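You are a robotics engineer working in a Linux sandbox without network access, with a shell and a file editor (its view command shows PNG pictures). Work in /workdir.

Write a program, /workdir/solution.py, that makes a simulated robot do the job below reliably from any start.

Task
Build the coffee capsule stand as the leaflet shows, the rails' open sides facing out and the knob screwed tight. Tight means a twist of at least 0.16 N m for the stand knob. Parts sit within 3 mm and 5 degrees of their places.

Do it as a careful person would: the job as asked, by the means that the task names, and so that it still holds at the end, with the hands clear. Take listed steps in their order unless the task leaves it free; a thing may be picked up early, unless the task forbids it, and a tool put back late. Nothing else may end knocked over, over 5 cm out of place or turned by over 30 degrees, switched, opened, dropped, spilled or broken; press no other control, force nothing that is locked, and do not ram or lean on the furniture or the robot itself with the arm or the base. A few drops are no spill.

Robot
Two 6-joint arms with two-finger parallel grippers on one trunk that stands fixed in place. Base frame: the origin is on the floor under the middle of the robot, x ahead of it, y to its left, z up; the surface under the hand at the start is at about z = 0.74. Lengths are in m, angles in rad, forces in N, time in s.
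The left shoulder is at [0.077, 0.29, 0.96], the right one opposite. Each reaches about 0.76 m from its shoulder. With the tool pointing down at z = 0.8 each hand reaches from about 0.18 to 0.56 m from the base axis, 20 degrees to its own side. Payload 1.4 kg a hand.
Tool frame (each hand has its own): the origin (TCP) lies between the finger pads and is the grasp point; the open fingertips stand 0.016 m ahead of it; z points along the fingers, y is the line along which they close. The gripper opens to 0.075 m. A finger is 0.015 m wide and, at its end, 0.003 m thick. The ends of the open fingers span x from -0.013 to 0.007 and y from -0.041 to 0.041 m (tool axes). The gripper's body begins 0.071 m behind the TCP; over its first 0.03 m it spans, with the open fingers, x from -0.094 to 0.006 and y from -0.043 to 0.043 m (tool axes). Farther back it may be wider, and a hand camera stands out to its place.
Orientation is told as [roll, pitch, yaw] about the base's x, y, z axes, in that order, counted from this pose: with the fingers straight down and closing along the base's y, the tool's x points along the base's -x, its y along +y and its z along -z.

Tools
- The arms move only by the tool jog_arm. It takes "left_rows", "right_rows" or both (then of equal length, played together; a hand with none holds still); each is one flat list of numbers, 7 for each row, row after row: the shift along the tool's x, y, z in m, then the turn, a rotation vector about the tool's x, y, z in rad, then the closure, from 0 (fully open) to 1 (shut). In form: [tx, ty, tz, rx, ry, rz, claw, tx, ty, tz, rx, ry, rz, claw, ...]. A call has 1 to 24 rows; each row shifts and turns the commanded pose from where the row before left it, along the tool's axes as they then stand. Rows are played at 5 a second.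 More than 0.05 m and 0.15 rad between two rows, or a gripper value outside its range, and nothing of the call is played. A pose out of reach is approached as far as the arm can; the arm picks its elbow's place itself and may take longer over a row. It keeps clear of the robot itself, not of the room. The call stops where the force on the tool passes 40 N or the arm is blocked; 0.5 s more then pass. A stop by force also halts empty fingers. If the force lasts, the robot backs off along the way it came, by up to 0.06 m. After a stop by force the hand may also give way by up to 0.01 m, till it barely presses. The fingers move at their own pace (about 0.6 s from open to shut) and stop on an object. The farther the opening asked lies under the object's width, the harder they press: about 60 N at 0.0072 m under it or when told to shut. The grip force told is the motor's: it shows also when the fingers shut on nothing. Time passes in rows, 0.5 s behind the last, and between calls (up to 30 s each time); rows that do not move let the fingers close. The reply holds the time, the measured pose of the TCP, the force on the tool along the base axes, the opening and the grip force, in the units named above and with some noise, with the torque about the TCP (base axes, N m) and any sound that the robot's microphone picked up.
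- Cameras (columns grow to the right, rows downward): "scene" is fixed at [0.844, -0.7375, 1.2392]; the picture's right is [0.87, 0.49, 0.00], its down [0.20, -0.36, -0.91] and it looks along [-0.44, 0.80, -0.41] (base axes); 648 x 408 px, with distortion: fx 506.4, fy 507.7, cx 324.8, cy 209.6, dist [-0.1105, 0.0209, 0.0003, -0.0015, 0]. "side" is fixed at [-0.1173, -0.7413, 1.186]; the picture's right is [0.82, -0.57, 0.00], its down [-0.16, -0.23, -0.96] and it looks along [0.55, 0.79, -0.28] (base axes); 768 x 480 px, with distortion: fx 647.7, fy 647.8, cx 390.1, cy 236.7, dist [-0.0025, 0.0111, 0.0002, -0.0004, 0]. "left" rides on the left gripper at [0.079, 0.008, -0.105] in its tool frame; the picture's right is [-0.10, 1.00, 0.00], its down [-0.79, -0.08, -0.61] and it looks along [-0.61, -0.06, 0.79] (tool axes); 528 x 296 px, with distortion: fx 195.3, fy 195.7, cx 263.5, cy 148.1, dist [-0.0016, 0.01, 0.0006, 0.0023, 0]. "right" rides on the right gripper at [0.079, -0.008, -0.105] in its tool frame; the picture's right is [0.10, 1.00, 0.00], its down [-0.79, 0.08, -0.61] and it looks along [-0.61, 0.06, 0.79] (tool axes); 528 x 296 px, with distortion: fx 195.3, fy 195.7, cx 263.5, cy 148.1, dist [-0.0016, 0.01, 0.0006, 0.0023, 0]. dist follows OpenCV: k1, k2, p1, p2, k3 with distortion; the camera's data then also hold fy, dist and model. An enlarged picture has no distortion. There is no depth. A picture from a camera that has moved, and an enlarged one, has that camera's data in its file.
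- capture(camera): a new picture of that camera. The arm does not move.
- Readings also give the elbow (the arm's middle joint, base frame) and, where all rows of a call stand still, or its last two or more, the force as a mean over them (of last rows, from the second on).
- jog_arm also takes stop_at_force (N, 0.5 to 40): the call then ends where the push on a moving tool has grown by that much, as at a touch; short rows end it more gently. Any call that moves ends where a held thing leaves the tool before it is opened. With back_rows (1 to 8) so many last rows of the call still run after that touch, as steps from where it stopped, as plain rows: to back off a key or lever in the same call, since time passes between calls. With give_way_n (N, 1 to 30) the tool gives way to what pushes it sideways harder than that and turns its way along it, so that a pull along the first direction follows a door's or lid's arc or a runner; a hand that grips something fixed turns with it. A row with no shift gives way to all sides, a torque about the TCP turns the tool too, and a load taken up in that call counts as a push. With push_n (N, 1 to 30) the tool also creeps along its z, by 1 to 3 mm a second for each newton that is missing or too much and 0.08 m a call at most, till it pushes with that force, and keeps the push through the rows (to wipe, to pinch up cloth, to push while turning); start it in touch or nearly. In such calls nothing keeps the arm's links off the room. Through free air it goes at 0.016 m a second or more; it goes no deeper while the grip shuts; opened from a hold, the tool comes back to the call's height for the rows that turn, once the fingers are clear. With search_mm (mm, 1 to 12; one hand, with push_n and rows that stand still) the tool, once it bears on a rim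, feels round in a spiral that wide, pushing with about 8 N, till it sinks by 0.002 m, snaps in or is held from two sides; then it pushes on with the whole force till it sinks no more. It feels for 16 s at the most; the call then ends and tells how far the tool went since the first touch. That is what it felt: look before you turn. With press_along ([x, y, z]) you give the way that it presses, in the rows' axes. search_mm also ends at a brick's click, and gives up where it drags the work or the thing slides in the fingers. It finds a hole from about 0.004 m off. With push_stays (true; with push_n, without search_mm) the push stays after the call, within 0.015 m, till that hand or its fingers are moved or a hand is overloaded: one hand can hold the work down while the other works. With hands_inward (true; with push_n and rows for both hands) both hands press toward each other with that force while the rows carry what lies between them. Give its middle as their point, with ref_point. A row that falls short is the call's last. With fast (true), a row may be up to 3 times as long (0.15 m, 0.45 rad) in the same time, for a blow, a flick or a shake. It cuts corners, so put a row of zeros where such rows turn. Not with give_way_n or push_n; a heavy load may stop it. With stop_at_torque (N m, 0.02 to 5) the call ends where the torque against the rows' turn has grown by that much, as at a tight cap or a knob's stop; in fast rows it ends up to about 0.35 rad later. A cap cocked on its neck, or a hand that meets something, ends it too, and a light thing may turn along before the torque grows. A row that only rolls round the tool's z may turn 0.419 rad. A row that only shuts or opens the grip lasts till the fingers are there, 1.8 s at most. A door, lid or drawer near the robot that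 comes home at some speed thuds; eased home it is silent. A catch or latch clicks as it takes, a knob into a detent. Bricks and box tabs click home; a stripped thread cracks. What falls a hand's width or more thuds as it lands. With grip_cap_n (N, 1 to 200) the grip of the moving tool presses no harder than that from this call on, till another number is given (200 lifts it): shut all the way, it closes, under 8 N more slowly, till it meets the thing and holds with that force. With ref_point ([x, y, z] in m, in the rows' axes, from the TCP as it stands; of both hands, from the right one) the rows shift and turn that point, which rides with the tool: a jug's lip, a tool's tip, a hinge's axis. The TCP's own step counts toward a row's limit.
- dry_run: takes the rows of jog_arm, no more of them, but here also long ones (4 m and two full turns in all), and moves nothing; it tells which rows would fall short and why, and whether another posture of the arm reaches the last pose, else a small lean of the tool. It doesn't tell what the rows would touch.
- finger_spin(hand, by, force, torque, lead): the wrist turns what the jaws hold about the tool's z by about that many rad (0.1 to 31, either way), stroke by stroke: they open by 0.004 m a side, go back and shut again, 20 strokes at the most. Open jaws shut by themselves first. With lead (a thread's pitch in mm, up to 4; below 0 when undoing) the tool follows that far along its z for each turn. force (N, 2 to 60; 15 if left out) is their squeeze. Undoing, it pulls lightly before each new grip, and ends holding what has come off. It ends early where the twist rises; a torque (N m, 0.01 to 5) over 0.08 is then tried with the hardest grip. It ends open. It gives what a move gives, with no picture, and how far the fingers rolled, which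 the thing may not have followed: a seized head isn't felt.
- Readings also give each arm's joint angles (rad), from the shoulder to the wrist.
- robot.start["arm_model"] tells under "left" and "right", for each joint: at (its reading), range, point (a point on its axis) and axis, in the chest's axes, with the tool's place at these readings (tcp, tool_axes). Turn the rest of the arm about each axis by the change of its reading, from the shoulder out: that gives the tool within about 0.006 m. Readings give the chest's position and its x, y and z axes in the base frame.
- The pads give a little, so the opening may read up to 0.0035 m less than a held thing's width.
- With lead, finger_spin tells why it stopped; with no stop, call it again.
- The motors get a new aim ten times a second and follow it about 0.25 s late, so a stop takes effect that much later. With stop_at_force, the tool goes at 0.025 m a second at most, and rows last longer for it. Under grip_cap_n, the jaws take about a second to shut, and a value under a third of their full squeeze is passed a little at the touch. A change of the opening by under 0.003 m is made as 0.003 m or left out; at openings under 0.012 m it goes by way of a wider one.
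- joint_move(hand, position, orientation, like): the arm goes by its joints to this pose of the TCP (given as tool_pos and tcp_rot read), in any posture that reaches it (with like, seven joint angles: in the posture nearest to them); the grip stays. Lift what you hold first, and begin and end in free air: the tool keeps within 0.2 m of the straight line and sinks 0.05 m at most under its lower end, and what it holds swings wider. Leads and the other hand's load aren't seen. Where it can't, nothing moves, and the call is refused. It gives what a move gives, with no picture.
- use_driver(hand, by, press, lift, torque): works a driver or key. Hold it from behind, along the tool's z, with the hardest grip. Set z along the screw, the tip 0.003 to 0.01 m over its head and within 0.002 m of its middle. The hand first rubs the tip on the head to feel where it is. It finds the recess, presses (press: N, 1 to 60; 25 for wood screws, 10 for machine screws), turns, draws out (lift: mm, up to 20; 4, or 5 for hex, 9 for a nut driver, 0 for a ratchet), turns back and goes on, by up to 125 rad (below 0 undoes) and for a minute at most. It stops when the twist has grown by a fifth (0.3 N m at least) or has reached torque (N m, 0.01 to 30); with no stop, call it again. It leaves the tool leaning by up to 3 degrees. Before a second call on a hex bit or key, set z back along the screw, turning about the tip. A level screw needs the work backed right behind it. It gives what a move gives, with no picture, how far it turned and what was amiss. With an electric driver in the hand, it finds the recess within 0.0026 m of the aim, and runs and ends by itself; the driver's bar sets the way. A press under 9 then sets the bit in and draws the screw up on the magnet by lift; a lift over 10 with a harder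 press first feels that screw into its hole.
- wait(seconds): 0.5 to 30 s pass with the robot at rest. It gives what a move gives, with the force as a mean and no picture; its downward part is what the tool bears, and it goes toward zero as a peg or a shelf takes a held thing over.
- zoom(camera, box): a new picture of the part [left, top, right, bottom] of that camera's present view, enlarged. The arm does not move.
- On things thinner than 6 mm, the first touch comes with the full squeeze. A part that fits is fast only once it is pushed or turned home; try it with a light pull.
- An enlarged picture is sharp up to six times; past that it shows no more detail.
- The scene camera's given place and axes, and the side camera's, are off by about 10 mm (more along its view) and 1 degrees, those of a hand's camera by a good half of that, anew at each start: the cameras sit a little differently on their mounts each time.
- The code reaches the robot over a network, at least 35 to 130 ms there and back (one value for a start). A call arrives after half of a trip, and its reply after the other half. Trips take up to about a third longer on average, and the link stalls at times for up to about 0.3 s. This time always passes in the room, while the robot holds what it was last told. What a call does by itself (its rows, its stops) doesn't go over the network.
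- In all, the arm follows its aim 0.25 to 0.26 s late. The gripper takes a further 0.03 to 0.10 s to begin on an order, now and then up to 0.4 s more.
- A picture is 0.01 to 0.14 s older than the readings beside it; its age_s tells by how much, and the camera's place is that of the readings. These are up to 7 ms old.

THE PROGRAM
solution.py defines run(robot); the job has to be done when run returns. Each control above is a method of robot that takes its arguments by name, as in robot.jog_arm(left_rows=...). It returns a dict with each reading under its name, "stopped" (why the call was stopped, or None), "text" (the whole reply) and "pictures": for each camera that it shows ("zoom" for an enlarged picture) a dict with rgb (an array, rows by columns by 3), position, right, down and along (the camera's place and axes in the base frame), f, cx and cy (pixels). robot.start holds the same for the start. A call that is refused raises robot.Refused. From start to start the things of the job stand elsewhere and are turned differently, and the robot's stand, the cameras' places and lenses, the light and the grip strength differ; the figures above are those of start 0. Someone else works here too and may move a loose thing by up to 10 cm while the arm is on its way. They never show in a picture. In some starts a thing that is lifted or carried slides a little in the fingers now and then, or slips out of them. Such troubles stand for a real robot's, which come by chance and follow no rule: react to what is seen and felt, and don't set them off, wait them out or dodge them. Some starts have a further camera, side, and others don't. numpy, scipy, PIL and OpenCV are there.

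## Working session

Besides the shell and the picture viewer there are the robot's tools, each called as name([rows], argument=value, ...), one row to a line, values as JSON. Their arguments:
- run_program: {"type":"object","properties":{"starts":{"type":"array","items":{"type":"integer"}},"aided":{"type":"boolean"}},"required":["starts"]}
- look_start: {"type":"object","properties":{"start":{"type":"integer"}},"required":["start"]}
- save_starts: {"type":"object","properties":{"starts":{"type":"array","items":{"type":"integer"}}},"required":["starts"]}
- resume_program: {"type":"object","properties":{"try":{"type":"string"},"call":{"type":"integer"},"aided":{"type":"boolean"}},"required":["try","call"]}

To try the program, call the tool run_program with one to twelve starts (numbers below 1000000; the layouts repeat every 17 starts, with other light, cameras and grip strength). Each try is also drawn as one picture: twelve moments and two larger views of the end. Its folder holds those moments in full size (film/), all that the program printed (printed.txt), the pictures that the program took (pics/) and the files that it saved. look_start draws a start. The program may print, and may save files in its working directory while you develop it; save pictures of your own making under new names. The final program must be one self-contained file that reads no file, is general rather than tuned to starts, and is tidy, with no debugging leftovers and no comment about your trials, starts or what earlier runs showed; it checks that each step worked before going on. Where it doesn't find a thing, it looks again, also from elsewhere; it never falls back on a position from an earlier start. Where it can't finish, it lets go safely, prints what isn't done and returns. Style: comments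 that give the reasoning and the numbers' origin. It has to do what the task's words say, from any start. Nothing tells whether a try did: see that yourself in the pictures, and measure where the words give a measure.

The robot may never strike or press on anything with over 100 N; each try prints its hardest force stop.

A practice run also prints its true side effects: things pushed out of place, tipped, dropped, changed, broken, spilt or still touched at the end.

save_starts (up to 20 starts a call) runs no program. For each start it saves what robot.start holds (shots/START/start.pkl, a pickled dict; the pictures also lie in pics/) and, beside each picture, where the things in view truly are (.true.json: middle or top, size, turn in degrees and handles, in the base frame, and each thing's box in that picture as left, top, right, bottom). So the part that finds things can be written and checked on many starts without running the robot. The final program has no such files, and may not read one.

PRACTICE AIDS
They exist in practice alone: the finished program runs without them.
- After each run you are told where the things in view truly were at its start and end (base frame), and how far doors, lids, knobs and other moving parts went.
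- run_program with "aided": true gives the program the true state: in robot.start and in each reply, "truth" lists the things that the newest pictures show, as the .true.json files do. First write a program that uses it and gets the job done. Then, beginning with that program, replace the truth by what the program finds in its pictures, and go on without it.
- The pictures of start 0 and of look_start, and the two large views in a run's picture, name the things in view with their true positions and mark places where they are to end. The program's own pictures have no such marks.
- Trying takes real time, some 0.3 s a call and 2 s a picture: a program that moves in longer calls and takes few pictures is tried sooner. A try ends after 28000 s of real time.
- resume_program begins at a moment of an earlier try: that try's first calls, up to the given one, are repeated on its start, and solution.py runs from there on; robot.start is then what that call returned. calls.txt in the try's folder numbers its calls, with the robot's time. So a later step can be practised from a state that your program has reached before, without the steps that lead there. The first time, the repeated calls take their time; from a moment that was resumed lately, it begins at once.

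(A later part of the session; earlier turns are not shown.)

View /workdir/v/a.png

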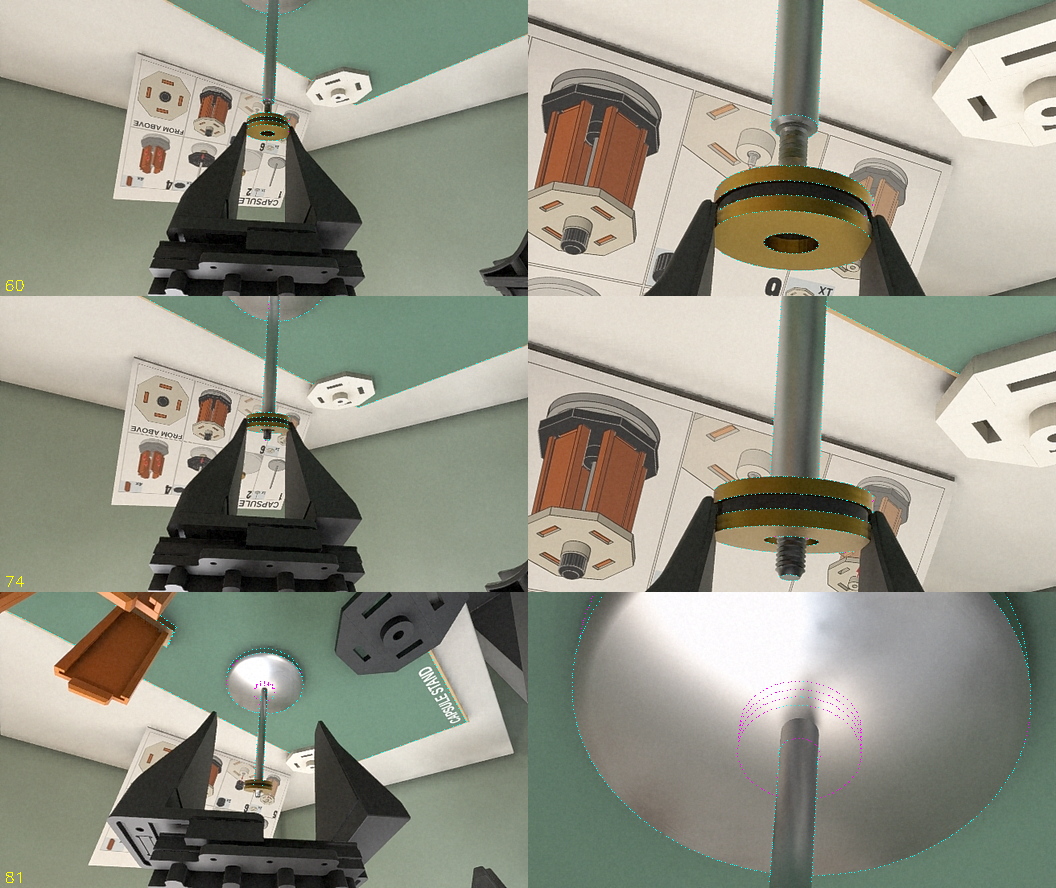

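```bash
cd /workdir && cat dev/f_find.py
```

```text
# ---------------------------------------------------------------------------
# Finding the board and the parts
# ---------------------------------------------------------------------------

def grid(xs, ys, z=0.0):
    return np.array([(x, y, z) for x in xs for y in ys])


CELL = 0.06         # within such a square a part looks about the same everywhere
WITHIN_CELL = grid(*[np.arange(-CELL / 2, CELL / 2, 2.5 * MM)] * 2)
CELLS = grid(np.arange(-0.22, 0.15, CELL), np.arange(-0.48, 0.49, CELL))    # the table about the board
ON_PLATE = grid(*[(-CELL / 2, CELL / 2)] * 2, PLATE)
UPRIGHT_BONUS = 0.06    # a tipped pose has to fit this much better than an upright one


class Finder(Bench):
    def mat_rim(self, arm, view):
        """Pixels on the outline of the mat's green."""
        logs = np.log(cv2.GaussianBlur(view.rgb.astype(np.float32), (0, 0), 1) + 4)
        red, green, blue = np.moveaxis(logs, 2, 0)
        # Ratios of the colours hardly change with the light. The greener half of what lies
        # amid the expected board is taken as the mat's own colour in this camera.
        hue = np.dstack([green - red, green - blue, 0.12 * green])
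        points = self.board.place + grid(np.linspace(-0.13, 0.07, 12), np.linspace(-0.2, 0.2, 20))
        pixels = view.project(points)
        pixels = pixels[view.inside(pixels) & ~view.hidden(points, [arm.hand])]
        pixels = pixels[np.argsort(sample(hue, pixels)[:, 0])[len(pixels) // 2:]]
        arm.mat_colour = np.median(sample(view.rgb, pixels), axis=0)
        mat = np.uint8(norm(hue - np.median(sample(hue, pixels), axis=0)) < 0.11)
        mat = cv2.morphologyEx(mat, cv2.MORPH_OPEN, np.ones((3, 3)))
        # Things on the mat bite into its outline; its own edges lie on the convex hull.
        rim = [np.zeros((0, 2))]
        for contour in cv2.findContours(mat, cv2.RETR_EXTERNAL, cv2.CHAIN_APPROX_NONE)[0]:
            if cv2.contourArea(contour) > 400:
                sides, pixels = ConvexHull(contour[:, 0]).equations, contour[::3, 0]
                rim.append(pixels[(pixels @ sides[:, :2].T + sides[:, 2]).max(1) > -2])
        rim = np.vstack(rim)
        return rim[view.inside(rim, 8) & (sample(view.uncovered([arm.hand]), rim) > 0)]

    def first_fix(self, arm, view, doubt):
        """Places the hand against the board, which may be off by doubt (m). Tells if it worked."""
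        rays, read = view.rays(self.mat_rim(arm, view)), arm.read
        limits = np.array([doubt, doubt, 0.01, 0.1, 0.1, 0.1])

        def misses(step, scale):
            camera = nudged(read, step) @ arm.camera.local
            ways = rays @ camera[:3, :3].T
            on_board = camera[:3, 3] + ways * (BOARD_Z - camera[2, 3]) / np.minimum(ways[:, 2:], -0.05)
            beyond = ((on_board - self.board.place)[:, [0, 0, 1, 1]] - np.multiply(MAT, MM)) * [-1, 1, -1, 1]
            miss = (beyond.max(1) + 2 * MM) / scale     # the rim's pixels lie just inside the mat
            return np.r_[miss / np.hypot(1, miss), step / limits]

        fixes = []
        for start in doubt * grid((-0.4, 0, 0.4), (-0.7, 0, 0.7)):
            step = np.r_[start, 0, 0, 0]
            for scale in (0.04, 0.015, 0.005):
                result = least_squares(misses, step, args=(scale,), x_scale=[0.01] * 3 + [0.05] * 3)
                step = result.x
            fixes.append(result)
        arm.hand.local = nudged(read, min(fixes, key=lambda r: r.cost).x)
        traces = fit([view], [self.board, *self.holders, *self.rails], self.scene(arm),
                     {arm.hand: (read, limits)}, (6, 4, 3, 3, 2, 2))
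        return share_met(traces, self.board) > 0.6 and share_met(traces) > 0.6

    def find_board(self):
        """From over the table's near edge each camera takes in the whole board.

        The left arm's readings settle where the board is; all else is measured against the board.
        """
        self.board.local = frame([0.46, 0, BOARD_Z])     # amid the arms' reach, till it is seen
        for arm in self.arms:
            arm.move(frame([0.28, arm.sign * 0.26, 1.01], attitude(0, 5 * DEG)))
        for arm, doubt in zip(self.arms, (0.12, 0.02)):
            views = [self.fingers_view(arm)]
            for x, y in ((0.26, 0.1), (0.23, 0.04), (0.3, 0.15), (0.27, 0.22), (0.33, 0.05)):
                arm.move(frame([x, arm.sign * y, 1.0], FINGERS_DOWN))
                views.append(self.fingers_view(arm))
                if self.find_mount(arm, views[-2:]) and self.first_fix(arm, arm.picture(), doubt):
                    break
            else:
                raise Trouble(f"the {arm.side} camera does not find the work board")
            if arm is self.left:
                back = frame(arm.read[:3, 3] - arm.hand.place)
                back[2, 3] = 0
                self.board.local, arm.hand.local = back @ self.board.local, back @ arm.pose
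            arm.error.learn(arm.read, arm.pose)
            # Two more sightings with the wrist turned tell the joints' errors apart.
            for x, y, heading, lean in ((0.3, 0.17, 20, 10), (0.34, 0.28, 45, 20)):
                arm.move(frame([x, arm.sign * y, 1.0], attitude(-arm.sign * heading * DEG, lean * DEG)))
                self.look(arm)

    def ground(self, places):
        x, y, _ = (places - self.board.place).T / MM
        return np.where((MAT[0] - 6 < x) & (x < MAT[1] + 6) & (abs(y) < MAT[3] + 6), BOARD_Z, TABLE_Z)

    def tinted(self, arm, part, rgb):
        """Which of the pixels have the part's colour."""
        red, green, blue = np.log((rgb + 8.0) / (arm.mat_colour + 8)).T
        colours, (low, high) = np.array([red - blue, green]).T, part.colour
        return ((colours > low) & (colours < high)).all(-1)

    def plausible(self, arm, view, part, pose):
        """What shows of a part at that pose has its colour, and no like part is known to be there."""
        points = apply(pose, part.shape.core)
        pixels = view.project(points[~view.hidden(points, [b for b in self.scene(arm) if b is not part])])
        return (self.tinted(arm, part, sample(view.rgb, pixels))[view.inside(pixels)].sum() > 0.5 * len(pixels)
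                and all(norm(p.place - pose[:3, 3]) > 0.02
                        for p in self.things() if p is not part and p.name == part.name))

    def hunches(self, arm, view, part, lift):
        """The likeliest spots for the part, the best first, each as a list of poses."""
        hands = [arm.hand, self.other(arm).hand, self.other(arm).wrist]
        maps = view.edge_maps(hands, [Trace(view, b, self.scene(arm), 2) for b in (self.board, *self.things())])
        # 1 where its colour shows and -1 where not; 0 on known things, but for the stand's plates.
        tint = np.pad(2 * self.tinted(arm, part, view.rgb[1:-1, 1:-1]) - 1, 1).astype(np.float32)
        tint *= view.uncovered(hands + [b for b in self.things() if b in self.rails or not b.rides_on(self.foot)])
        cells = self.board.place + CELLS + lift * UP
        if self.foot.known:
            cells = np.vstack([cells, self.top().place + ON_PLATE])

        @functools.cache
        def places_at(height):
            """The places on the ground in each cell that shows the part's colour at this height."""
            return [places + np.outer(self.ground(places) - BOARD_Z, UP) for places in cells[:, None] + WITHIN_CELL
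                    if (sample(tint, view.project(places + height * UP)) > 0.5).sum() >= 10]

        def cover(poses):
            return tint[view.raster(part.shape.core, poses)].mean(1)

        scored = []
        for rest in (part.resting(0, R) for R in part.rests):
            for places in places_at(round(rest[2, 3], 2)):
                poses = np.tile(rest, (len(places), 1, 1))
                poses[:, :3, 3] += places
                if cover(poses[::11]).max() > 0.2:
                    ghost = Body(part.name, part.shape, poses.mean(0))
                    support = Trace(view, ghost, [ghost], 3).support(maps, poses) + UPRIGHT_BONUS * (rest[2, 2] > 0.99)
                    if part in self.rails:      # by edges alone, any straight line passes for a rail seen edge-on
                        support += 0.5 * view.area(ghost) * cover(poses)
                    scored.append((support.max(), poses[support.argmax()].copy()))
        spots = []
        for support, pose in sorted(scored, key=lambda s: -s[0])[:300]:
            if support > 0.25 and self.plausible(arm, view, part, pose):
                sight_line = unit(pose[:3, 3] - view.camera.place)
                same = [s for s in spots if norm(np.cross(s[0][:3, 3] - pose[:3, 3], sight_line)) < 0.025]
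                same[0].append(pose) if same else spots.append([pose])
        return [poses[:16] for poses in spots[:4]]

    def is_tumbled(self, part, pose):
        """The part is tipped, or it is a rail that stands neither in a holder nor in a slot."""
        if part not in self.rails or tilt_of(pose) > 5 * DEG:
            return tilt_of(pose) > 5 * DEG
        return not (self.in_holder(pose) or abs(pose[2, 3] - BOARD_Z - BLACK_SEAT - PLATE - RAIL_HALF) < 3 * MM)

    def tell_ends(self, view, others):
        """The knob's outline suits it either way round; its hole, a dark spot 6.5 mm wide, does not.

        Turns the knob's pose over if need be. Tells if the view shows an end well enough.
        """
        knob = self.knob
        poses = [knob.pose, knob.pose @ raised(END_FOR_END, 17.9 * MM)]
        facing = unit(knob.place - view.camera.place) @ knob.pose[:3, 2]
        hole_near, hole_far = poses if facing > 0 else poses[::-1]
        rings = [apply(hole_near, np.c_[polygon(radius * MM), np.zeros(20)]) for radius in (2, 5)]
        if abs(facing) < 0.35 or view.hidden(rings[1], others).any():
            return False
        within, around = (sample(view.tones, view.project(ring)).mean(1) for ring in rings)
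        # The hole is darker all round, by 30 tones or so; a reflection in the cap only on one side.
        knob.put(hole_near if np.percentile(around - within, 25) > 10 else hole_far)
        return True

    def trial(self, arm, part, pose, close, views):
        """Fits the part from that pose on. Returns (merit, fitted pose, whether enough views show it).

        A rail's many parallel edges suit several poses in one picture, so a tumbled rail also has
        to suit two whole views. In those its fine edges run together, and fewer can be met.
        """
        part.put(pose)
        others, tumbled = [b for b in self.scene(arm) if b is not part], self.is_tumbled(part, pose)
        doubt, used, needed = spread(4, 5, 12, 12) if tumbled else spread(4, 2, 1.5, 8), [close], 1
        if tumbled and part in self.rails:
            doubt, used, needed = spread(3, 3, 5, 5), [close, *views], 3
            seek(views, part, [part, *others], 1.6 * doubt)
        for _ in range(2):
            seek(used, part, [part, *others], doubt)
            traces = fit(used, [part], [part, *others], {part: (pose, doubt)}, (5, 3, 2, 2))
        shown = [t for t in traces if t.view.shows(part.outline, others)]
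        if not (shown and shown[0].view is close and shown[0].variety() > 0.08
                and self.plausible(arm, close, part, part.pose)):
            return 0, pose, False
        share = min(share_met([t]) + 0.15 * (t.view is not close) for t in shown)
        return share + UPRIGHT_BONUS * (not tumbled), part.pose, len(shown) == needed

    def confirm(self, arm, part, poses, views):
        """Tries the poses on an enlarged picture and keeps the best, if its edges are well met.

        Till enough views show the part, its pose only serves as a hint where to look next.
        """
        close = arm.picture(np.vstack([apply(pose, part.shape.cloud) for pose in poses[:3]]))
        others = self.scene(arm)
        trials = [self.trial(arm, part, pose, close, views) for pose in poses]
        merit, best, sure = max(trials, key=lambda trial: trial[0])
        if merit > 0.6 and part in self.rails:      # its outline is much the same with either face up
            trials.append(self.trial(arm, part, best @ upright([-3.5 * MM, 0, 0], np.pi), close, views))
            merit, best, sure = max(trials, key=lambda trial: trial[0])
        part.local = best if merit > 0.8 else None
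        if not (part.known and sure) or (part is self.knob and not self.tell_ends(close, others)):
            part.lose()
            return False
        # Distance is what a picture tells worst: what nearly touches the ground lies on it.
        sight_line, hover = part.place - arm.camera.place, (part.outline[:, 2] - self.ground(part.outline)).min()
        if abs(hover) < 5 * MM:
            part.put(frame(-hover * sight_line / sight_line[2]) @ part.pose)
        return True

    def viewpoints(self, points):
        """(arm, pose, how well it shows each point) for poses high over the board."""
        for arm, x, y, turn, lean in itertools.product(self.arms, (0.25, 0.33, 0.41), np.arange(-0.3, 0.31, 0.1),
                                                       (-50, 0, 50), (3, 15)):
            place = np.array([x, np.clip(self.board.place[1] + y, -0.4, 0.4), 0.99])
            T = frame(place, attitude(arm.toward(place) + turn * DEG, lean * DEG))
            if arm.sign * y > -0.15 and arm.slack(T) > 0.012:
                view = View(arm.lens, Body("camera", None, T @ arm.camera.local))
                scene = [Body("hand", arm.hand.shape, T, skin=8 * MM), *self.things()]
                seen = view.inside(view.project(points), 25) & ~view.hidden(points, scene)
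                yield arm, T, seen * np.minimum(1, 0.4 / norm(points - view.camera.place)) ** 3

    def search(self, part, arm, expected=(), height=0.0):
        """Looks from one place after another, each time for most of what is not yet seen.

        Tells if the part was found.
        """
        points = self.board.place + CELLS + 0.015 * UP
        unseen = np.where(self.ground(points) == BOARD_Z, 1.0, 0.2)
        options, views, hint = None, [], part.last_pose
        # Later rounds allow for a part that has come to lie on a holder or on other parts.
        for lift in [0] * 3 + [PLATE, 0, 2 * PLATE] * 4:
            view = arm.picture()
            views = [*views[-1:], view]
            for pose in expected if hint is None else [hint, *expected]:
                if view.inside(view.project(pose[:3, 3]), 10) and self.confirm(arm, part, [pose], views):
                    return True
            if any(self.confirm(arm, part, poses, views) for poses in self.hunches(arm, view, part, height + lift)):
                return True
            if part.last_pose is not None:
                hint, part.last_pose = part.last_pose, None
                unseen += 10 * np.exp(-(norm(points[:, :2] - hint[:2, 3]) / 0.1) ** 2)
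            view.freeze(arm.hand)
            options = [(a, T, seen) for a, T, seen in options or self.viewpoints(points)
                       if norm((T @ a.camera.local)[:3, 3] - view.camera.place) > 0.08]
            if not options:
                break
            arm, T, seen = max(options, key=lambda option: option[2] @ unseen)
            unseen *= 1 - 0.85 * seen
            arm.grip(WIDE_OPEN)
            self.travel(arm, T)
            self.look(arm)
        return False
```

```bash
cd /workdir && cat dev/d_arm.py
```

```text
# ---------------------------------------------------------------------------
# One arm: its reach, the error of its readings, and its motions
# ---------------------------------------------------------------------------

class Trouble(Exception):
    """A step did not work out."""


class Hopeless(Exception):
    """Trying again would not help."""


FINGERS_DOWN = np.diag([-1.0, 1.0, -1.0])
WIDE_OPEN = 75                      # mm
PAD = np.array([0, 0, 11 * MM])     # where the fingers bear: 5 mm short of their ends


def attitude(heading, lean):
    """Jaws level, the fingers leaning from straight down toward heading."""
    return rot([0, 0, heading]) @ rot([0, -lean, 0]) @ FINGERS_DOWN


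def heading_of(T):
    return bearing_of(T[:3, 1]) - np.pi / 2


def lean_of(T):
    return np.arctan2(T[:3, 2] @ level(heading_of(T)), -T[2, 2])


def steps(A, B, shift, turn):
    """Poses on the straight way from A (left out) to B, at most shift and turn apart."""
    d = offset(A, B)
    n = int(max(norm(d[:3]) / shift, norm(d[3:]) / turn)) + 1
    return [nudged(A, d * i / n) for i in range(1, n + 1)]


def camera_pose(picture):
    u, _, vt = np.linalg.svd(np.array([picture["right"], picture["down"], picture["along"]]).T)
    return frame(picture["position"], u @ vt)


class Linkage:
    """The arm in closed form: a turret, three parallel hinges, a side hinge and a roll."""

    STIFFNESS = np.array([80, 80, 80, 10, 10, 10])      # N m a rad, from the sag under a known load

    def __init__(self, model, chest):
        used = [0, 1, 3, 4, 5, 6]       # the model's third joint is a dummy
        point, axis = np.array(model["point"])[used] + chest, np.array(model["axis"])[used]
        at, self.ranges = np.array(model["at"])[used], np.array(model["range"])[used]
        wrist = point[4] + axis[4] * ((point[5] - point[4]) @ axis[4])
        tool = frame(np.add(model["tcp"], chest), np.array(model["tool_axes"]).T)
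        self.wrist = apply(inv(tool), wrist)
        self.base = np.r_[point[0, :2], point[1, 2]]
        self.stand_off = norm(point[1] - self.base)
        self.upper, self.fore, self.palm = norm(np.array([point[2], point[3], wrist]) - point[1:4])
        self.zero = 0
        self.zero = at - self.solve(tool)[0]
        # The side hinge's and the roll's ranges are even about their middles: no sign is needed.
        self.zero[[0, 4, 5]] = 0, self.ranges[4].mean(), 0

    def solve(self, T):
        """Joint angles, the length (m) that the arm has to spare, and the joints' points and axes."""
        wrist, x, z = apply(T, self.wrist), T[:3, 0], T[:3, 2]
        turret = bearing_of(wrist - self.base)
        out, across = level(turret), level(turret + np.pi / 2)
        palm = np.arctan2(z @ out, z[2]) % (2 * np.pi)
        side_axis = np.cos(palm) * out - np.sin(palm) * UP
        shoulder = self.base + self.stand_off * out
        hinge = wrist - self.palm * (np.sin(palm) * out + np.cos(palm) * UP)
        ahead, above = (hinge - shoulder) @ out, hinge[2] - shoulder[2]
        span, a, b = np.hypot(ahead, above), self.upper, self.fore
        bend = np.arccos(np.clip((span ** 2 - a * a - b * b) / (2 * a * b), -1, 1))
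        upper = np.arctan2(ahead, above) - np.arctan2(b * np.sin(bend), a + b * np.cos(bend))
        elbow = shoulder + a * (np.sin(upper) * out + np.cos(upper) * UP)
        angles = np.array([turret, upper, bend, palm - upper - bend, np.arcsin(z @ across),
                           np.arctan2(-side_axis @ T[:3, 1], side_axis @ x)]) + self.zero
        return (angles, a + b - span, np.array([self.base, shoulder, elbow, hinge, wrist, wrist]),
                np.array([UP, across, across, across, side_axis, z]))

    def slack(self, T):
        """How far (m) the pose is inside the arm's reach; a joint's spare turn counts at 0.2 m."""
        angles, spare, _, _ = self.solve(T)
        turn = min((angles - self.ranges[:, 0]).min(), (self.ranges[:, 1] - angles).min())
        return min(spare, 0.2 * turn)

    def bulk(self, T):
        """Points all over the two links behind the wrist, which don't roll with the tool."""
        _, _, points, axes = self.solve(T)
        return np.vstack([apply(frame(end, np.c_[np.cross(axes[1], z), axes[1], z]), shape.cloud)
                          for shape, end, z in zip(link_shapes(), points[3:5], unit(points[3:5] - points[2:4]))])

    def pressing(self, T, push):
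        """The aim for which fingers that are held at T push straight down (N).

        An aim straight under T would not do: the soft wrist would push as hard outward as down.
        """
        _, _, points, axes = self.solve(T)
        torques = (axes * np.cross(apply(T, PAD) - points, -push * UP)).sum(1)
        for point, turn in zip(points[::-1], (axes * (torques / self.STIFFNESS)[:, None])[::-1]):
            T = frame(point, rot(turn)) @ frame(-point) @ T
        return T


class ReadingError:
    """Where the tool truly is, given where it is read: a Gaussian process over sightings.

    The error is mostly that of joints whose zero is off, the wrist's by the most. Smooth
    terms in posture and in time take up the rest (sag, play).
    """

    JOINTS = np.array([0.7, 0.8, 1.0, 2.5, 2.0, 2.5]) * DEG
    TOOL = np.array([1.5 * MM, 1 * MM, 3 * MM] + [0.6 * DEG] * 3)
    BASE = np.array([8 * MM] * 3 + [0.2 * DEG] * 3)
    REST = np.array([0.7 * MM] * 3 + [0.2 * DEG] * 3)

    def __init__(self, linkage):
        self.linkage = linkage
        self.features, self.angles, self.errors = np.zeros((0, 18)), np.zeros((0, 6)), np.zeros(0)
        self.inverse = np.zeros((0, 0))
        # The place is true to some millimetres amid the work, however the joints are off.
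        self.usual = 0
        self.usual = np.diag([1, 1, 1, 0, 0, 0]) @ self._joint_effects(
            frame([0.38, linkage.base[1] / 3, 0.9], FINGERS_DOWN))[1]

    def _joint_effects(self, T):
        angles, _, points, axes = self.linkage.solve(T)
        return angles, np.vstack([np.cross(axes, T[:3, 3] - points).T, axes.T]) - self.usual

    def _describe(self, T):
        angles, effects = self._joint_effects(T)
        return angles, np.c_[effects * self.JOINTS, np.kron(np.eye(2), T[:3, :3]) * self.TOOL,
                             np.diag(self.BASE)]

    def _kernel(self, angles, features, index):
        apart = norm(angles[:, None] - self.angles)
        since = np.abs(index[:, None] - np.arange(len(self.angles)))
        likeness = np.exp(-(apart / 0.6) ** 2) + 0.4 * np.exp(-apart / 0.3 - since / 3)
        return features @ self.features.T + np.kron(likeness, np.diag(self.REST ** 2))

    def learn(self, read, true):
        angles, features = self._describe(read)
        self.angles = np.vstack([self.angles, angles])[-60:]
        self.features = np.vstack([self.features, features])[-360:]
        self.errors = np.r_[self.errors, offset(read, true)][-360:]
        n = len(self.angles)
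        noise = np.diag(np.tile((0.3 * self.REST) ** 2, n))
        self.inverse = np.linalg.inv(self._kernel(self.angles, self.features, np.arange(n)) + noise)

    def at(self, read):
        """The step from the read pose to the true one, and its standard deviations."""
        angles, features = self._describe(read)
        k = self._kernel(angles[None], features, np.array([len(self.angles) - 1]))
        gain = k @ self.inverse
        variance = (features ** 2).sum(1) + 1.8 * self.REST ** 2 - (gain * k).sum(1)
        return gain @ self.errors, np.sqrt(variance)


class Arm:
    """All poses that an Arm takes and gives are true ones, unless they are called read or aim."""

    def __init__(self, robot, side):
        self.robot, self.side, self.reply = robot, side, robot.start
        self.sign = 1 if side == "left" else -1
        self.linkage = Linkage(robot.start["arm_model"][side], np.array(robot.start["chest position"]))
        self.error = ReadingError(self.linkage)
        self.aim, self.gap, self.load = self.read, WIDE_OPEN, None
        self.lens = robot.start["pictures"][side]
        self.hand = Body(side + " hand", hand_shape(WIDE_OPEN), self.read, skin=1 * MM)
        self.wrist = Body(side + " wrist", wrist_shape(), frame(), self.hand)
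        self.told_mount = inv(self.read) @ camera_pose(self.lens)
        self.camera = Body(side + " camera", None, self.told_mount, self.hand)
        self.mat_colour = None

    def value(self, name):
        return np.array(self.reply[f"{self.side}_{name}"])

    @property
    def read(self):
        turn = Rotation.from_euler("xyz", self.value("tcp_rot")).as_matrix()
        return frame(self.value("tool_pos"), turn @ FINGERS_DOWN)

    @property
    def pose(self):
        return self.hand.local

    @property
    def opening(self):
        return float(self.value("grip_width")) / MM

    @property
    def holding(self):
        """The opening reads up to 3.5 mm under the width of what is held."""
        return self.load is not None and -4.5 < self.opening - self.load.width < 2.5

    @property
    def lead(self):
        """From the tool to its aim. Each mm beyond the friction's 3 presses with about 0.3 N."""
        return offset(self.read, self.aim)

    def toward(self, place):
        return bearing_of(place - self.linkage.base)

    def reading_for(self, T):
        read = nudged(T, -self.error.at(T)[0])
        return nudged(T, -self.error.at(read)[0])

    def slack(self, T):
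        return self.linkage.slack(nudged(T, -self.error.at(T)[0]))

    def call(self, control, **arguments):
        try:
            return control(**arguments)
        except self.robot.Refused as refusal:
            raise Trouble(f"the robot refused: {refusal}") from refusal

    def play(self, aims, **options):
        for first in range(0, len(aims), 24):
            way, rows = [self.aim, *aims[first:first + 24]], []
            for step in (inv(A) @ B for A, B in itertools.pairwise(way)):
                rows += [*step[:3, 3], *rotvec(step[:3, :3]), 1 - self.gap / WIDE_OPEN]
            self.reply = self.call(self.robot.jog_arm, **{self.side + "_rows": [float(v) for v in rows]}, **options)
            self.aim = self.read if self.reply["stopped"] else way[-1]
            self.hand.local = nudged(self.read, self.error.at(self.read)[0])
            self.hand.shape = hand_shape(round(self.opening))
            if self.reply["stopped"]:
                raise Trouble(f"the {self.side} arm stopped: {self.reply['stopped']}")

    def move(self, *poses, speed=0.18, rest=1):
        """Straight through the poses, at speed (m/s); rest is the number of still rows at the end."""
        aims, last = [], nudged(self.aim, self.error.at(self.aim)[0])
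        for pose in poses:
            aims += [self.reading_for(T) for T in steps(last, pose, speed / 5, 0.135)]
            last = pose
        self.play(aims + aims[-1:] * rest)

    def shift(self, step, rest=0):
        """Nudges the aim, which keeps whatever lead it has over the joints' friction."""
        aims = steps(self.aim, nudged(self.aim, np.r_[step, 0, 0, 0][:6]), 0.01, 0.06)
        self.play(aims + aims[-1:] * rest)

    def settle(self, T, point=(0, 0, 0), across=0.7 * MM, height=1.5 * MM):
        """Friction leaves the tool short of its aim: add what is missing till it is at T.

        The joints stick and slip by about 1 mm, so the limits, which hold for the given
        point of the tool, are eased try by try.
        """
        for ease in np.linspace(1, 2, 12):
            miss, off = offset(self.pose, T), apply(T, point) - apply(self.pose, point)
            if max(norm(off[:2]) / across, abs(off[2]) / height, norm(miss[3:]) / (0.8 * DEG)) < ease:
                return
            if norm(self.lead[:3]) > 0.022:     # about 6 N: twice what friction and a load account for
                self.relax()
                raise Trouble(f"something is in the {self.side} hand's way")
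            self.shift(0.8 * miss)

    def wriggle(self, aim, radius):
        """Draws a star about an aim at which the load just touches, while the push grows to 2 N."""
        star = [nudged(aim, np.r_[radius * np.sin(k * np.pi / 3) * level(k * np.pi / 17),
                                  0, 0, 4 * radius * np.sin(k * np.pi / 8)]) for k in range(1, 49)]
        self.play([self.linkage.pressing(T, push) for T, push in zip(star, np.linspace(0, 2, 48))])

    def relax(self):
        """Takes back the aim's lead, so that the hand neither presses nor springs off."""
        self.shift(offset(self.aim, self.read))

    def grip(self, gap, force=200):
        """Sets the opening (mm); shut on a thing, the fingers press with force (N) at most."""
        if gap != self.gap or gap == 0:
            self.gap = gap
            self.play([self.aim] * 2, grip_cap_n=force)

    def picture(self, points=None):
        """The whole view, or one enlarged about the points as far as it stays sharp (6 times)."""
        size = np.array(self.lens["rgb"].shape[1::-1], float)
        middle, part = size / 2, 1.0
        if points is not None:
            c = apply(inv(self.camera.pose), points)
            pixels = [self.lens["cx"], self.lens["cy"]] + self.lens["f"] * c[:, :2] / np.maximum(c[:, 2:], 0.01)
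            low, high = np.clip(pixels.min(0) - 7, 0, size), np.clip(pixels.max(0) + 7, 0, size)
            part = np.clip(((high - low) / size).max(), 1 / 6, 1)
            middle = np.clip((low + high) / 2, part * size / 2, size - part * size / 2)
        box = np.clip([middle - part * size / 2, middle + part * size / 2], 0, size)
        reply = self.call(self.robot.zoom, camera=self.side, box=[float(v) for v in box.ravel()])
        return View(reply["pictures"]["zoom"], self.camera)
```

```bash
cd /workdir && cat dev/e_bench.py dev/b_shapes.py
```

```text
# ---------------------------------------------------------------------------
# The bench: where everything is, and ways between it all
# ---------------------------------------------------------------------------

TABLE_Z = 0.74                  # from the task
BOARD_Z = TABLE_Z + 12 * MM
ROD_TOP = 186.3 * MM            # over the board, as are the seats
RING_SEAT, BLACK_SEAT, CREAM_SEAT = 16 * MM, 25 * MM, 150.8 * MM
KNOB_START, KNOB_SEAT = 183.5 * MM, 177.1 * MM     # where its thread catches, and where it ends
PLATE = 10.8 * MM               # a disc's thickness
RAIL_HALF = 57.5 * MM           # from a rail's middle to its shoulders
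TAB = 10.1 * MM                 # the length of a rail's tab
SLOT_RADIUS = 40 * MM


def spread(across, height, tilt, yaw):
    """Standard deviations of a pose, from mm and degrees."""
    return np.array([across * MM, across * MM, height * MM, tilt * DEG, tilt * DEG, yaw * DEG])


def room_shape():
    """From the rod: the board, the table, both walls and the space that the leaflet may take."""
    s = Shape()
    s.block(oblong(-190, 130, -350, 350), -50, 0)
    s.block(oblong(-240, 600, -700, 700), -80, -12)
    s.block(oblong(-600, 600, 580, 900), -80, 900)
    s.block(oblong(-600, 600, -900, -560), -80, 900)
    s.solid([(x, y, z) for x, z in ((185, -12), (350, 260), (600, 260), (600, -12)) for y in (-400, 400)])
    return s


def trunk_shape():
    """In the base frame: the beam that carries the arms."""
    s = Shape()
    s.block(oblong(-200, 180, -430, 430), 700, 885)
    return s


def eaves_shape():
    """From the cream disc on the stand: the space under it, which no hand gets into from above."""
    s = Shape()
    s.block(OCTAGON, (BLACK_SEAT - CREAM_SEAT) / MM, 0)
    return s


def turned(tilt, step, period=360):
    """Attitudes that are tipped by tilt about the part's y, one for each step of yaw (degrees)."""
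    return [rot([0, 0, yaw * DEG]) @ rot([0, tilt * DEG, 0]) for yaw in np.arange(0, period, step)]


# Colours as ranges of warmth (red over blue) and of brightness: logarithms, the mat's taken as 0.
WARM = (0.4, -9), (9, 9)        # the brass bearing, and the orange rails even where they glare
DARK, LIGHT, STEEL = ((-9, -9), (0.4, -0.15)), ((-9, -0.15), (0.4, 9)), ((-9, -9), (0.4, 9))


class Part(Body):
    """A part of the kit; its pose is None while it is lost.

    rests are the attitudes that it can lie in. The fingers take it at grip (mm, in its own
    frame), where it is width mm wide.
    """

    def __init__(self, name, shape, colour, rests, width=None, grip=(0, 0, 0)):
        super().__init__(name, shape)
        self.colour, self.rests, self.width, self.grip = colour, rests, width, np.array(grip) * MM
        self.bottom = shape.cloud[:, 2].min() * UP
        self.last_pose, self.seat, self.failures = None, None, 0

    def resting(self, place, R):
        """The pose in attitude R that is over place, with the lowest point at its height."""
        return frame(place - (self.shape.cloud @ R[2]).min() * UP, R)

    @property
    def outline(self):
        return apply(self.pose, self.shape.cloud)

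    def lose(self):
        if self.known:
            self.last_pose = self.pose
        self.local = self.parent = self.seat = None


class Bench:
    def __init__(self, robot):
        self.left, self.right = self.arms = Arm(robot, "left"), Arm(robot, "right")
        self.busy = self.right      # the arm that moved last
        # The board's origin is the spot where the foot comes set down on it.
        self.board = Body("board", mat_shape())
        self.holders = [Body("holder", holder_shape(), frame([x, y, 0]), self.board)
                        for y in (-0.17, -0.27) for x in (-0.08, 0.02)]
        self.room = [Body("room", room_shape(), frame(), self.board), Body("trunk", trunk_shape(), frame())]
        flat = [np.eye(3)]
        self.foot = Part("foot", foot_shape(), STEEL, flat)
        self.ring = Part("bearing", ring_shape(), WARM,
                         flat + turned(20, 45) + turned(40, 30) + turned(90, 20, 180), 32, (0, 0, 7))
        self.knob = Part("knob", knob_shape(), DARK, flat + turned(90, 20) + turned(180, 360), 28, (0, 0, 12))
        # A disc that has fallen may lie with one edge on another part.
        propped = [R @ yaw for R in flat + [rot(13 * DEG * level(k * np.pi / 3)) for k in range(6)]
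                   for yaw in turned(0, 7.5, 90)]
        self.black, self.cream = [Part(name, disc_shape(), colour, propped, 30, (0, 0, 21))
                                  for name, colour in (("black disc", DARK), ("cream disc", LIGHT))]
        self.eaves = Body("eaves", eaves_shape(), frame(), self.cream)
        # A rail that has toppled may lean on a holder or on another rail, at any angle.
        toppled = [R @ roll for tilt in (35, 55, 70, 80, 90) for R in turned(tilt, 7.5, 180 if tilt == 90 else 360)
                   for roll in turned(0, 30)]
        self.rails = [Part("rail", rail_shape(), WARM, turned(0, 15) + toppled, 52, (-2, 0, 36))
                      for _ in self.holders]
        for rail, holder in zip(self.rails, self.holders):
            rail.parent, rail.local = self.board, raised(holder.local, 12 * MM + RAIL_HALF)
        self.parts = [self.foot, self.ring, self.black, *self.rails, self.cream, self.knob]

    def other(self, arm):
        return self.right if arm is self.left else self.left

    def in_holder(self, pose):
        """Tells if a rail at that pose stands in one of the holders."""
        return tilt_of(pose) < 10 * DEG and any(norm(pose[:2, 3] - h.place[:2]) < 0.012 for h in self.holders)

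    def top(self):
        """The stand's uppermost plate, which it is best told by."""
        return next((disc for disc in (self.cream, self.black) if disc.seat), self.foot)

    def things(self):
        return self.holders + [p for p in self.parts if p.known]

    def scene(self, arm):
        """All that can hide something from this arm's camera."""
        return [arm.hand, self.other(arm).hand, self.other(arm).wrist] + self.things()

    # -- looking --

    def fingers_view(self, arm):
        box = [(x, y, z) for x, z in ((0.015, 0.02), (-0.02, -0.025)) for y in (-0.052, 0.052)]
        return arm.picture(apply(arm.pose, box))

    def find_mount(self, arm, views):
        """The camera sits some millimetres off its told place; its own fingers show by how much.

        The fit starts from many places, as an edge in the background can catch it. Tells if it worked.
        """
        fingers, fits = Body("fingers", arm.hand.shape, frame(), arm.hand), []
        for start in itertools.product((-6 * MM, 0, 6 * MM), repeat=3):
            arm.camera.local = frame(start) @ arm.told_mount
            traces = fit(views, [fingers], [], {arm.camera: (arm.told_mount, spread(5, 5, 0.1, 0.1))},
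                         (20, 15, 10, 8, 5, 3, 2, 2))
            fits.append((share_met(traces), arm.camera.local))
        share, arm.camera.local = max(fits, key=lambda f: f[0])
        return share > 0.75

    def try_leans(self, view, rail, scene):
        """Its slot lets a rail tip by up to 10 degrees, and it may stay so, mostly toward the rod."""
        poses = np.array([rail.seat.pose @ frame(-RAIL_HALF * UP, rot([0, lean, 0])) @ frame(RAIL_HALF * UP)
                          for lean in np.arange(-11, 10, 0.5) * DEG])
        rail.put(poses[Trace(view, rail, scene).support(view.edge_odds[3], poses).argmax()], rail.parent)

    def measure(self, arm, views, parts):
        """Fits the hand to the board in the first view, then all with the parts ({part: spread})."""
        step, doubt = arm.error.at(arm.read)
        expected, marks, scene = nudged(arm.read, step), [self.board, *self.holders], self.scene(arm)
        hand, loose, fits = {arm.hand: (expected, doubt)}, {}, []
        # A short reach may miss the right edges, and a long one may catch wrong ones.
        for reaches, bonus in (((8, 5, 3, 2), 0.02), ((20, 14, 8, 5, 3, 2), 0)):
            arm.hand.local = expected
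            fits.append((share_met(fit(views[:1], marks, scene, hand, reaches)) + bonus, arm.pose))
        arm.hand.local = max(fits, key=lambda f: f[0])[1]
        for part in filter(parts.__contains__, self.parts):
            # To the camera, a part is as uncertain as all that lies between the two.
            doubts = [s for p, s in parts.items() if part.rides_on(p)]
            if part is not arm.load:
                doubts.append(spread(1.2, 1.2, 0.2, 0.2))
            if part in self.rails and part.seat and not self.cream.seat:
                self.try_leans(views[-1], part, scene)
            loose[part] = part.local, parts[part]
            seek(views, part, scene, norm(np.transpose(doubts)))
        moved = [b for b in self.things() if any(b.rides_on(p) for p in parts)]
        return fit(views, marks + moved, scene, hand | loose, (4, 3, 2, 2))

    def look(self, arm):
        self.learn(arm, self.measure(arm, [arm.picture()], {}))

    def learn(self, arm, traces):
        """Only a sighting of fixed things tells anything about the arm."""
        if sum(t.hits().sum() for t in traces if t.body in (self.board, self.foot, *self.holders)) > 20:
            arm.error.learn(arm.read, arm.pose)

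    # -- moving about --

    def clearance(self, arm, T, ignore=(), gap=None):
        """The least distance from the hand at T, and from what it holds, to anything else."""
        hand = arm.hand.shape if gap is None else hand_shape(gap)
        cloud = [hand.cloud, arm.wrist.shape.cloud]
        if arm.load is not None and arm.load not in ignore:
            cloud.append(apply(arm.load.local, arm.load.shape.cloud))
        cloud, least = np.vstack([apply(T, np.vstack(cloud)), arm.linkage.bulk(T)]), 0.05
        eaves = [self.eaves] if self.cream.seat and self.cream.known else []
        for body in self.room + self.things() + eaves + [self.other(arm).hand, self.other(arm).wrist]:
            if body is not arm.load and body not in ignore:
                pose = body.pose
                near = cloud[norm(cloud - pose[:3, 3]) < body.shape.radius + 0.05]
                if len(near):
                    least = min(least, body.shape.distance(apply(inv(pose), near)).min())
        return least

    def route(self, arm, goal, widening):
        """Waypoints to goal that are in reach and keep 15 mm off things, or None.

        Near both ends the room that there is will do; from there it has to grow at the rate widening.
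        """
        start = arm.pose
        ends = [(T[:3, 3], self.clearance(arm, T) - 1.5 * MM) for T in (start, goal)]
        least_slack = min(0.008, arm.slack(start) - 0.002, arm.slack(goal) - 0.002)

        def allowed(T):
            margin = min([0.015] + [room + widening * max(0, norm(T[:3, 3] - p) - 0.04) for p, room in ends])
            return arm.slack(T) > least_slack and self.clearance(arm, T) > margin

        def backed_off(T, rise, back, lean):
            heading = heading_of(T)
            return nudged(T, np.r_[rise * UP - back * level(arm.toward(T[:3, 3])),
                                   -lean * level(heading + np.pi / 2)])

        # The shortest way through a small set of poses over and behind both ends; a leg is
        # checked only when the search comes to use it.
        nodes = [start, goal, self.parking(arm)]
        between = nudged(start, offset(start, goal) / 2)
        anchors = start, between, goal, frame(start[:3, 3], goal[:3, :3]), frame(goal[:3, 3], start[:3, :3])
        for T, rise, back, lean in itertools.product(anchors, (0, 0.04, 0.09, 0.15, 0.22),
                                                     (-0.06, 0, 0.06, 0.14), (0, 0.3)):
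            if rise or back:
                nodes.append(backed_off(T, rise, back, lean))
        places = np.array([T[:3, 3] for T in nodes])
        to_goal = norm(places - places[1])
        queue, done = [(0.0, 0.0, [0])], set()
        while queue:
            _, length, way = heapq.heappop(queue)
            i = way[-1]
            if i in done:
                continue
            if i > 1 and not allowed(nodes[i]):
                done.add(i)
            elif i == 0 or all(allowed(T) for T in steps(nodes[way[-2]], nodes[i], 0.012, 0.08)):
                if i == 1:
                    return [nodes[k] for k in way[1:]]
                done.add(i)
                for k in set(range(len(nodes))) - done:
                    longer = length + norm(places[k] - places[i]) + 0.02
                    heapq.heappush(queue, (longer + to_goal[k], longer, way + [k]))
        return None

    def go(self, arm, goal):
        # A narrow lane, such as that between the stand and the trunk, is taken slowly.
        for widening, speed in ((0.2, 0.18), (0.02, 0.05)):
            way = self.route(arm, goal, widening)
            if way:
                return arm.move(*way, speed=speed)
        raise Trouble(f"no clear way for the {arm.side} arm")

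    def travel(self, arm, goal):
        self.park(self.other(arm))
        self.busy = arm
        self.go(arm, goal)

    def parking(self, arm):
        """Out of the other arm's way, and off the wall on its own side."""
        y = np.clip(self.board.place[1] + arm.sign * 0.4, -0.42, 0.42)
        return frame([0.3, y, 1.0], attitude(0, 15 * DEG))

    def park(self, arm):
        if norm(offset(arm.pose, self.parking(arm))[:3]) > 0.02:
            self.go(arm, self.parking(arm))


# ---------------------------------------------------------------------------
# Shapes: what the parts look like, in mm, measured in enlarged pictures
# ---------------------------------------------------------------------------

class Shape:
    """Edges that show in a picture, and convex solids that hide what is behind them."""

    def __init__(self, spacing=0.7, channels=(1, 1, 1)):
        self.spacing, self.channels = spacing * MM, np.array(channels, np.float32)
        self.points, self.tangents = np.zeros((0, 3)), np.zeros((0, 3))
        self.labels = np.zeros(0, int)
        self.barrels, self.crests, self.solids = [], [], []

    def _edge(self, points, tangents):
        self.labels = np.r_[self.labels, np.full(len(points), self.labels.max(initial=-1) + 1)]
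        self.points = np.vstack([self.points, points])
        self.tangents = np.vstack([self.tangents, np.broadcast_to(tangents, points.shape)])

    def line(self, *corners):
        for a, b in itertools.pairwise(np.array(corners, float) * MM):
            n = max(2, int(norm(b - a) / self.spacing))
            self._edge(a + np.outer((np.arange(n) + 1) / (n + 1), b - a), unit(b - a))

    def loop(self, outline, z):
        self.line(*[(x, y, z) for x, y in [*outline, outline[0]]])

    def circle(self, radius, z):
        a = np.linspace(0, 2 * np.pi, int(2 * np.pi * radius * MM / self.spacing), endpoint=False)
        self._edge(np.c_[radius * np.cos(a), radius * np.sin(a), z + 0 * a] * MM,
                   np.c_[-np.sin(a), np.cos(a), 0 * a])

    def barrel(self, radius, z0, z1):
        """A round flank: its outline depends on where it is seen from."""
        self.barrels.append((radius * MM, np.arange((z0 + 0.5) * MM, z1 * MM, self.spacing)))

    def crest(self, radius, z):
        """A blunt rim: only its far side shows, against the background, and not from above."""
        self.crests.append((radius * MM, z * MM))

    def solid(self, corners):
        corners = np.array(corners, float) * MM
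        planes = np.unique(ConvexHull(corners).equations.round(7), axis=0)
        self.solids.append((planes, corners))

    def block(self, outline, z0, z1):
        self.solid([(x, y, z) for x, y in outline for z in (z0, z1)])

    def prism(self, outline, z0, z1):
        self.block(outline, z0, z1)
        self.loop(outline, z0)
        self.loop(outline, z1)
        for x, y in outline:
            self.line((x, y, z0), (x, y, z1))

    def edges_from(self, eye):
        points, tangents, labels = [self.points], [self.tangents], [self.labels]
        for (radius, z), side in itertools.product(self.barrels, (-1, 1)):
            if norm(eye[:2]) > 1.2 * radius:
                a = bearing_of(eye) + side * np.arccos(radius / norm(eye[:2]))
                points.append(radius * level(a) + np.outer(z, UP))
                tangents.append(np.tile(UP, (len(z), 1)))
                labels.append(np.full(len(z), 500 + len(labels)))
        for radius, z in self.crests if abs(eye[2]) < 1.2 * norm(eye[:2]) else ():
            a = bearing_of(-eye) + np.arange(-1, 1, self.spacing / radius)
            points.append(np.c_[radius * np.cos(a), radius * np.sin(a), z + 0 * a])
            tangents.append(np.c_[-np.sin(a), np.cos(a), 0 * a])
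            labels.append(np.full(len(a), 500 + len(labels)))
        return np.vstack(points), np.vstack(tangents), np.concatenate(labels)

    def hides(self, eye, points, skin):
        """Which sight lines pass through a solid that is grown by skin."""
        hidden = np.zeros(len(points), bool)
        rays = points - eye
        aims = unit(rays)
        for planes, corners in self.solids:
            middle = corners.mean(0)
            near = norm(np.cross(aims, middle - eye)) < norm(corners - middle).max() + abs(skin)
            near &= ~hidden
            if near.any():
                height = planes[:, :3] @ eye + planes[:, 3] - skin
                rate = rays[near] @ planes[:, :3].T + 1e-13
                t = -height / rate
                enters = np.where(rate < 0, t, 0).max(1)
                leaves = np.where(rate > 0, t, 1).min(1)
                hidden[near] = np.maximum(enters, 0) < np.minimum(leaves, 1)
        return hidden

    def distance(self, points):
        """A lower bound of the distance to the solids; below 0 inside."""
        return np.min([(points @ p[:, :3].T + p[:, 3]).max(-1) for p, _ in self.solids], axis=0)

    def cloud(self):
        """Points about 9 mm apart all over the solids, so that the 10 mm rod can't slip through."""
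        cloud = []
        for _, corners in self.solids:
            for a, b, c in corners[ConvexHull(corners).simplices]:
                n = int(norm(np.array([a - b, b - c, c - a])).max() / 0.007) + 1
                i, j = np.tril_indices(n + 1)
                cloud.append(a + np.outer((i - j) / n, b - a) + np.outer(j / n, c - a))
        cloud = np.vstack([corners for _, corners in self.solids] + cloud)
        return cloud[np.unique((cloud / 0.009).round(), axis=0, return_index=True)[1]]

    def core(self):
        """A few points spread evenly a little inside the outline."""
        points = self.cloud[np.linspace(0, len(self.cloud) - 1, 47).astype(int)]
        return points + 0.15 * (points.mean(0) - points)

    def radius(self):
        return max(norm(corners).max() for _, corners in self.solids)


def oblong(x0, x1, y0, y1):
    return [(x0, y0), (x1, y0), (x1, y1), (x0, y1)]


def polygon(radius, sides=20):
    a = (np.arange(sides) + 0.5) * 2 * np.pi / sides
    return list(zip(radius * np.cos(a), radius * np.sin(a)))


MAT = (-186, 126, -346, 346)        # the green mat's edges, from the rod
OCTAGON = polygon(62 / np.cos(np.pi / 8), 8)    # a disc's outline


def mat_shape():
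    # In red alone the wooden rim looks like the table, so that one sharp edge is left.
    s = Shape(2, channels=(1.7, 0, 0))
    s.loop(oblong(*MAT), 0)
    return s


def foot_shape():
    s = Shape()
    for radius, z in ((60, 2), (60, 12), (5, 16), (5, 176.2), (2, 186.3)):
        s.circle(radius, z)
    s.barrel(5, 16, 176)
    s.block(polygon(60, 32), 0, 12)
    s.block(polygon(5, 12), 12, 176.2)
    s.block(polygon(3, 8), 176, 185.3)
    return s


def holder_shape():
    s = Shape(1)
    s.prism(oblong(-13.9, 13.9, -29.9, 29.9), 0, 11.8)
    return s


def rail_shape():
    """Origin: midway between the tabs. The open side faces -x."""
    s = Shape()
    half = 57.5
    section = [(3.9, 25.9), (-7.4, 25.9), (-7.4, 19.6), (-4.5, 19.6), (-4.5, 23), (0, 23)]
    section += [(x, -y) for x, y in reversed(section)]
    wide, narrow = oblong(-4, 4, -14, 14), oblong(-2.25, 2.25, -12.25, 12.25)
    s.block(oblong(0, 3.9, -25.9, 25.9), -half, half)
    for side in (-1, 1):
        s.block(oblong(-7.4, 3.9, 19.6 * side, 25.9 * side), -half, half)
        for x, y in section[:3]:
            s.line((x, y * side, -half), (x, y * side, half))
        s.loop(section, half * side)
        s.prism(wide, half * side, 64.6 * side)
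        s.loop(narrow, 67.6 * side)
        s.solid([(*c, 64.6 * side) for c in wide] + [(*c, 67.6 * side) for c in narrow])
    return s


def disc_shape():
    """Origin: the middle of the underside. The slots lie across +-x and +-y."""
    s = Shape()
    s.prism(OCTAGON, 0, 10.8)
    for k in range(4):
        turn = rot([0, 0, k * np.pi / 2])[:2, :2]
        s.loop([turn @ c for c in oblong(35.5, 44.5, -14.5, 14.5)], 10.8)
    for radius, z in ((15, 10.8), (15, 24.9), (5.4, 24.9)):
        s.circle(radius, z)
    s.barrel(15, 10.8, 24.9)
    s.block(polygon(15), 10, 24.9)
    return s


def ring_shape():
    s = Shape(0.4)
    for radius, z in ((16, 0), (16, 3.1), (16, 5.9), (16, 9), (5.4, 9)):
        s.circle(radius, z)
    s.block(polygon(16), 0, 9)
    return s


def knob_shape():
    s = Shape(0.4)
    s.circle(14, 0)
    s.circle(14, 17.9)
    s.barrel(14.2, 0, 17.9)
    s.crest(9, 21.95)
    s.solid([(*c, z) for r, z in ((14, 0), (14, 17.9), (9, 21.95)) for c in polygon(r)])
    return s


@functools.cache
def hand_shape(opening):
    """In the tool's frame. The outline of the fingers serves to find the camera's mount."""
    s = Shape(0.5)
    for side in (-1, 1):
        def at(x, thickness, z):
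            return x, side * (opening / 2 + thickness), z
        s.line(at(6.5, 2.55, 15), at(6.5, 7.45, -11.8), at(6.5, 15, -30))
        s.line(at(-6.85, 0.1, 15), at(-22.8, 0.3, -4), at(-39.6, 1.6, -24))
        s.line(at(5.5, 0.1, 16), at(-5, 0.1, 16))
        s.line(at(6, 0.2, 15.8), at(6, 1.7, 15.8))
        sections = [(-6, 2.4, 16), (-30, 7.5, -12), (-70, 26, -50), (-94, 28, -58)]
        for pair in itertools.pairwise(sections):
            s.solid([at(x, t, z) for back, thickness, z in pair for x in (back, 6.5) for t in (0, thickness)])
    s.block(oblong(-95, 7, -opening / 2 - 30, opening / 2 + 30), -71, -52)
    s.block(oblong(-95, 7, -45, 45), -102, -57)
    return s


def wrist_shape():
    """In the tool's frame: the wrist, the camera's bar and the camera."""
    s = Shape()
    s.block([(x - 44, y) for x, y in polygon(34, 8)], -200, -100)
    s.block(oblong(-20, 85, -12, 12), -128, -110)
    s.block(oblong(70, 108, -23, 23), -135, -96)
    return s


@functools.cache
def link_shapes():
    """The forearm's lower half, and the link after it with its motor. Each ends at z = 0."""
    forearm, knuckle = Shape(), Shape()
    forearm.block(polygon(38, 8), -120, 30)
    knuckle.block(oblong(-95, -25, -32, 32), -60, 32)
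    return forearm, knuckle
```

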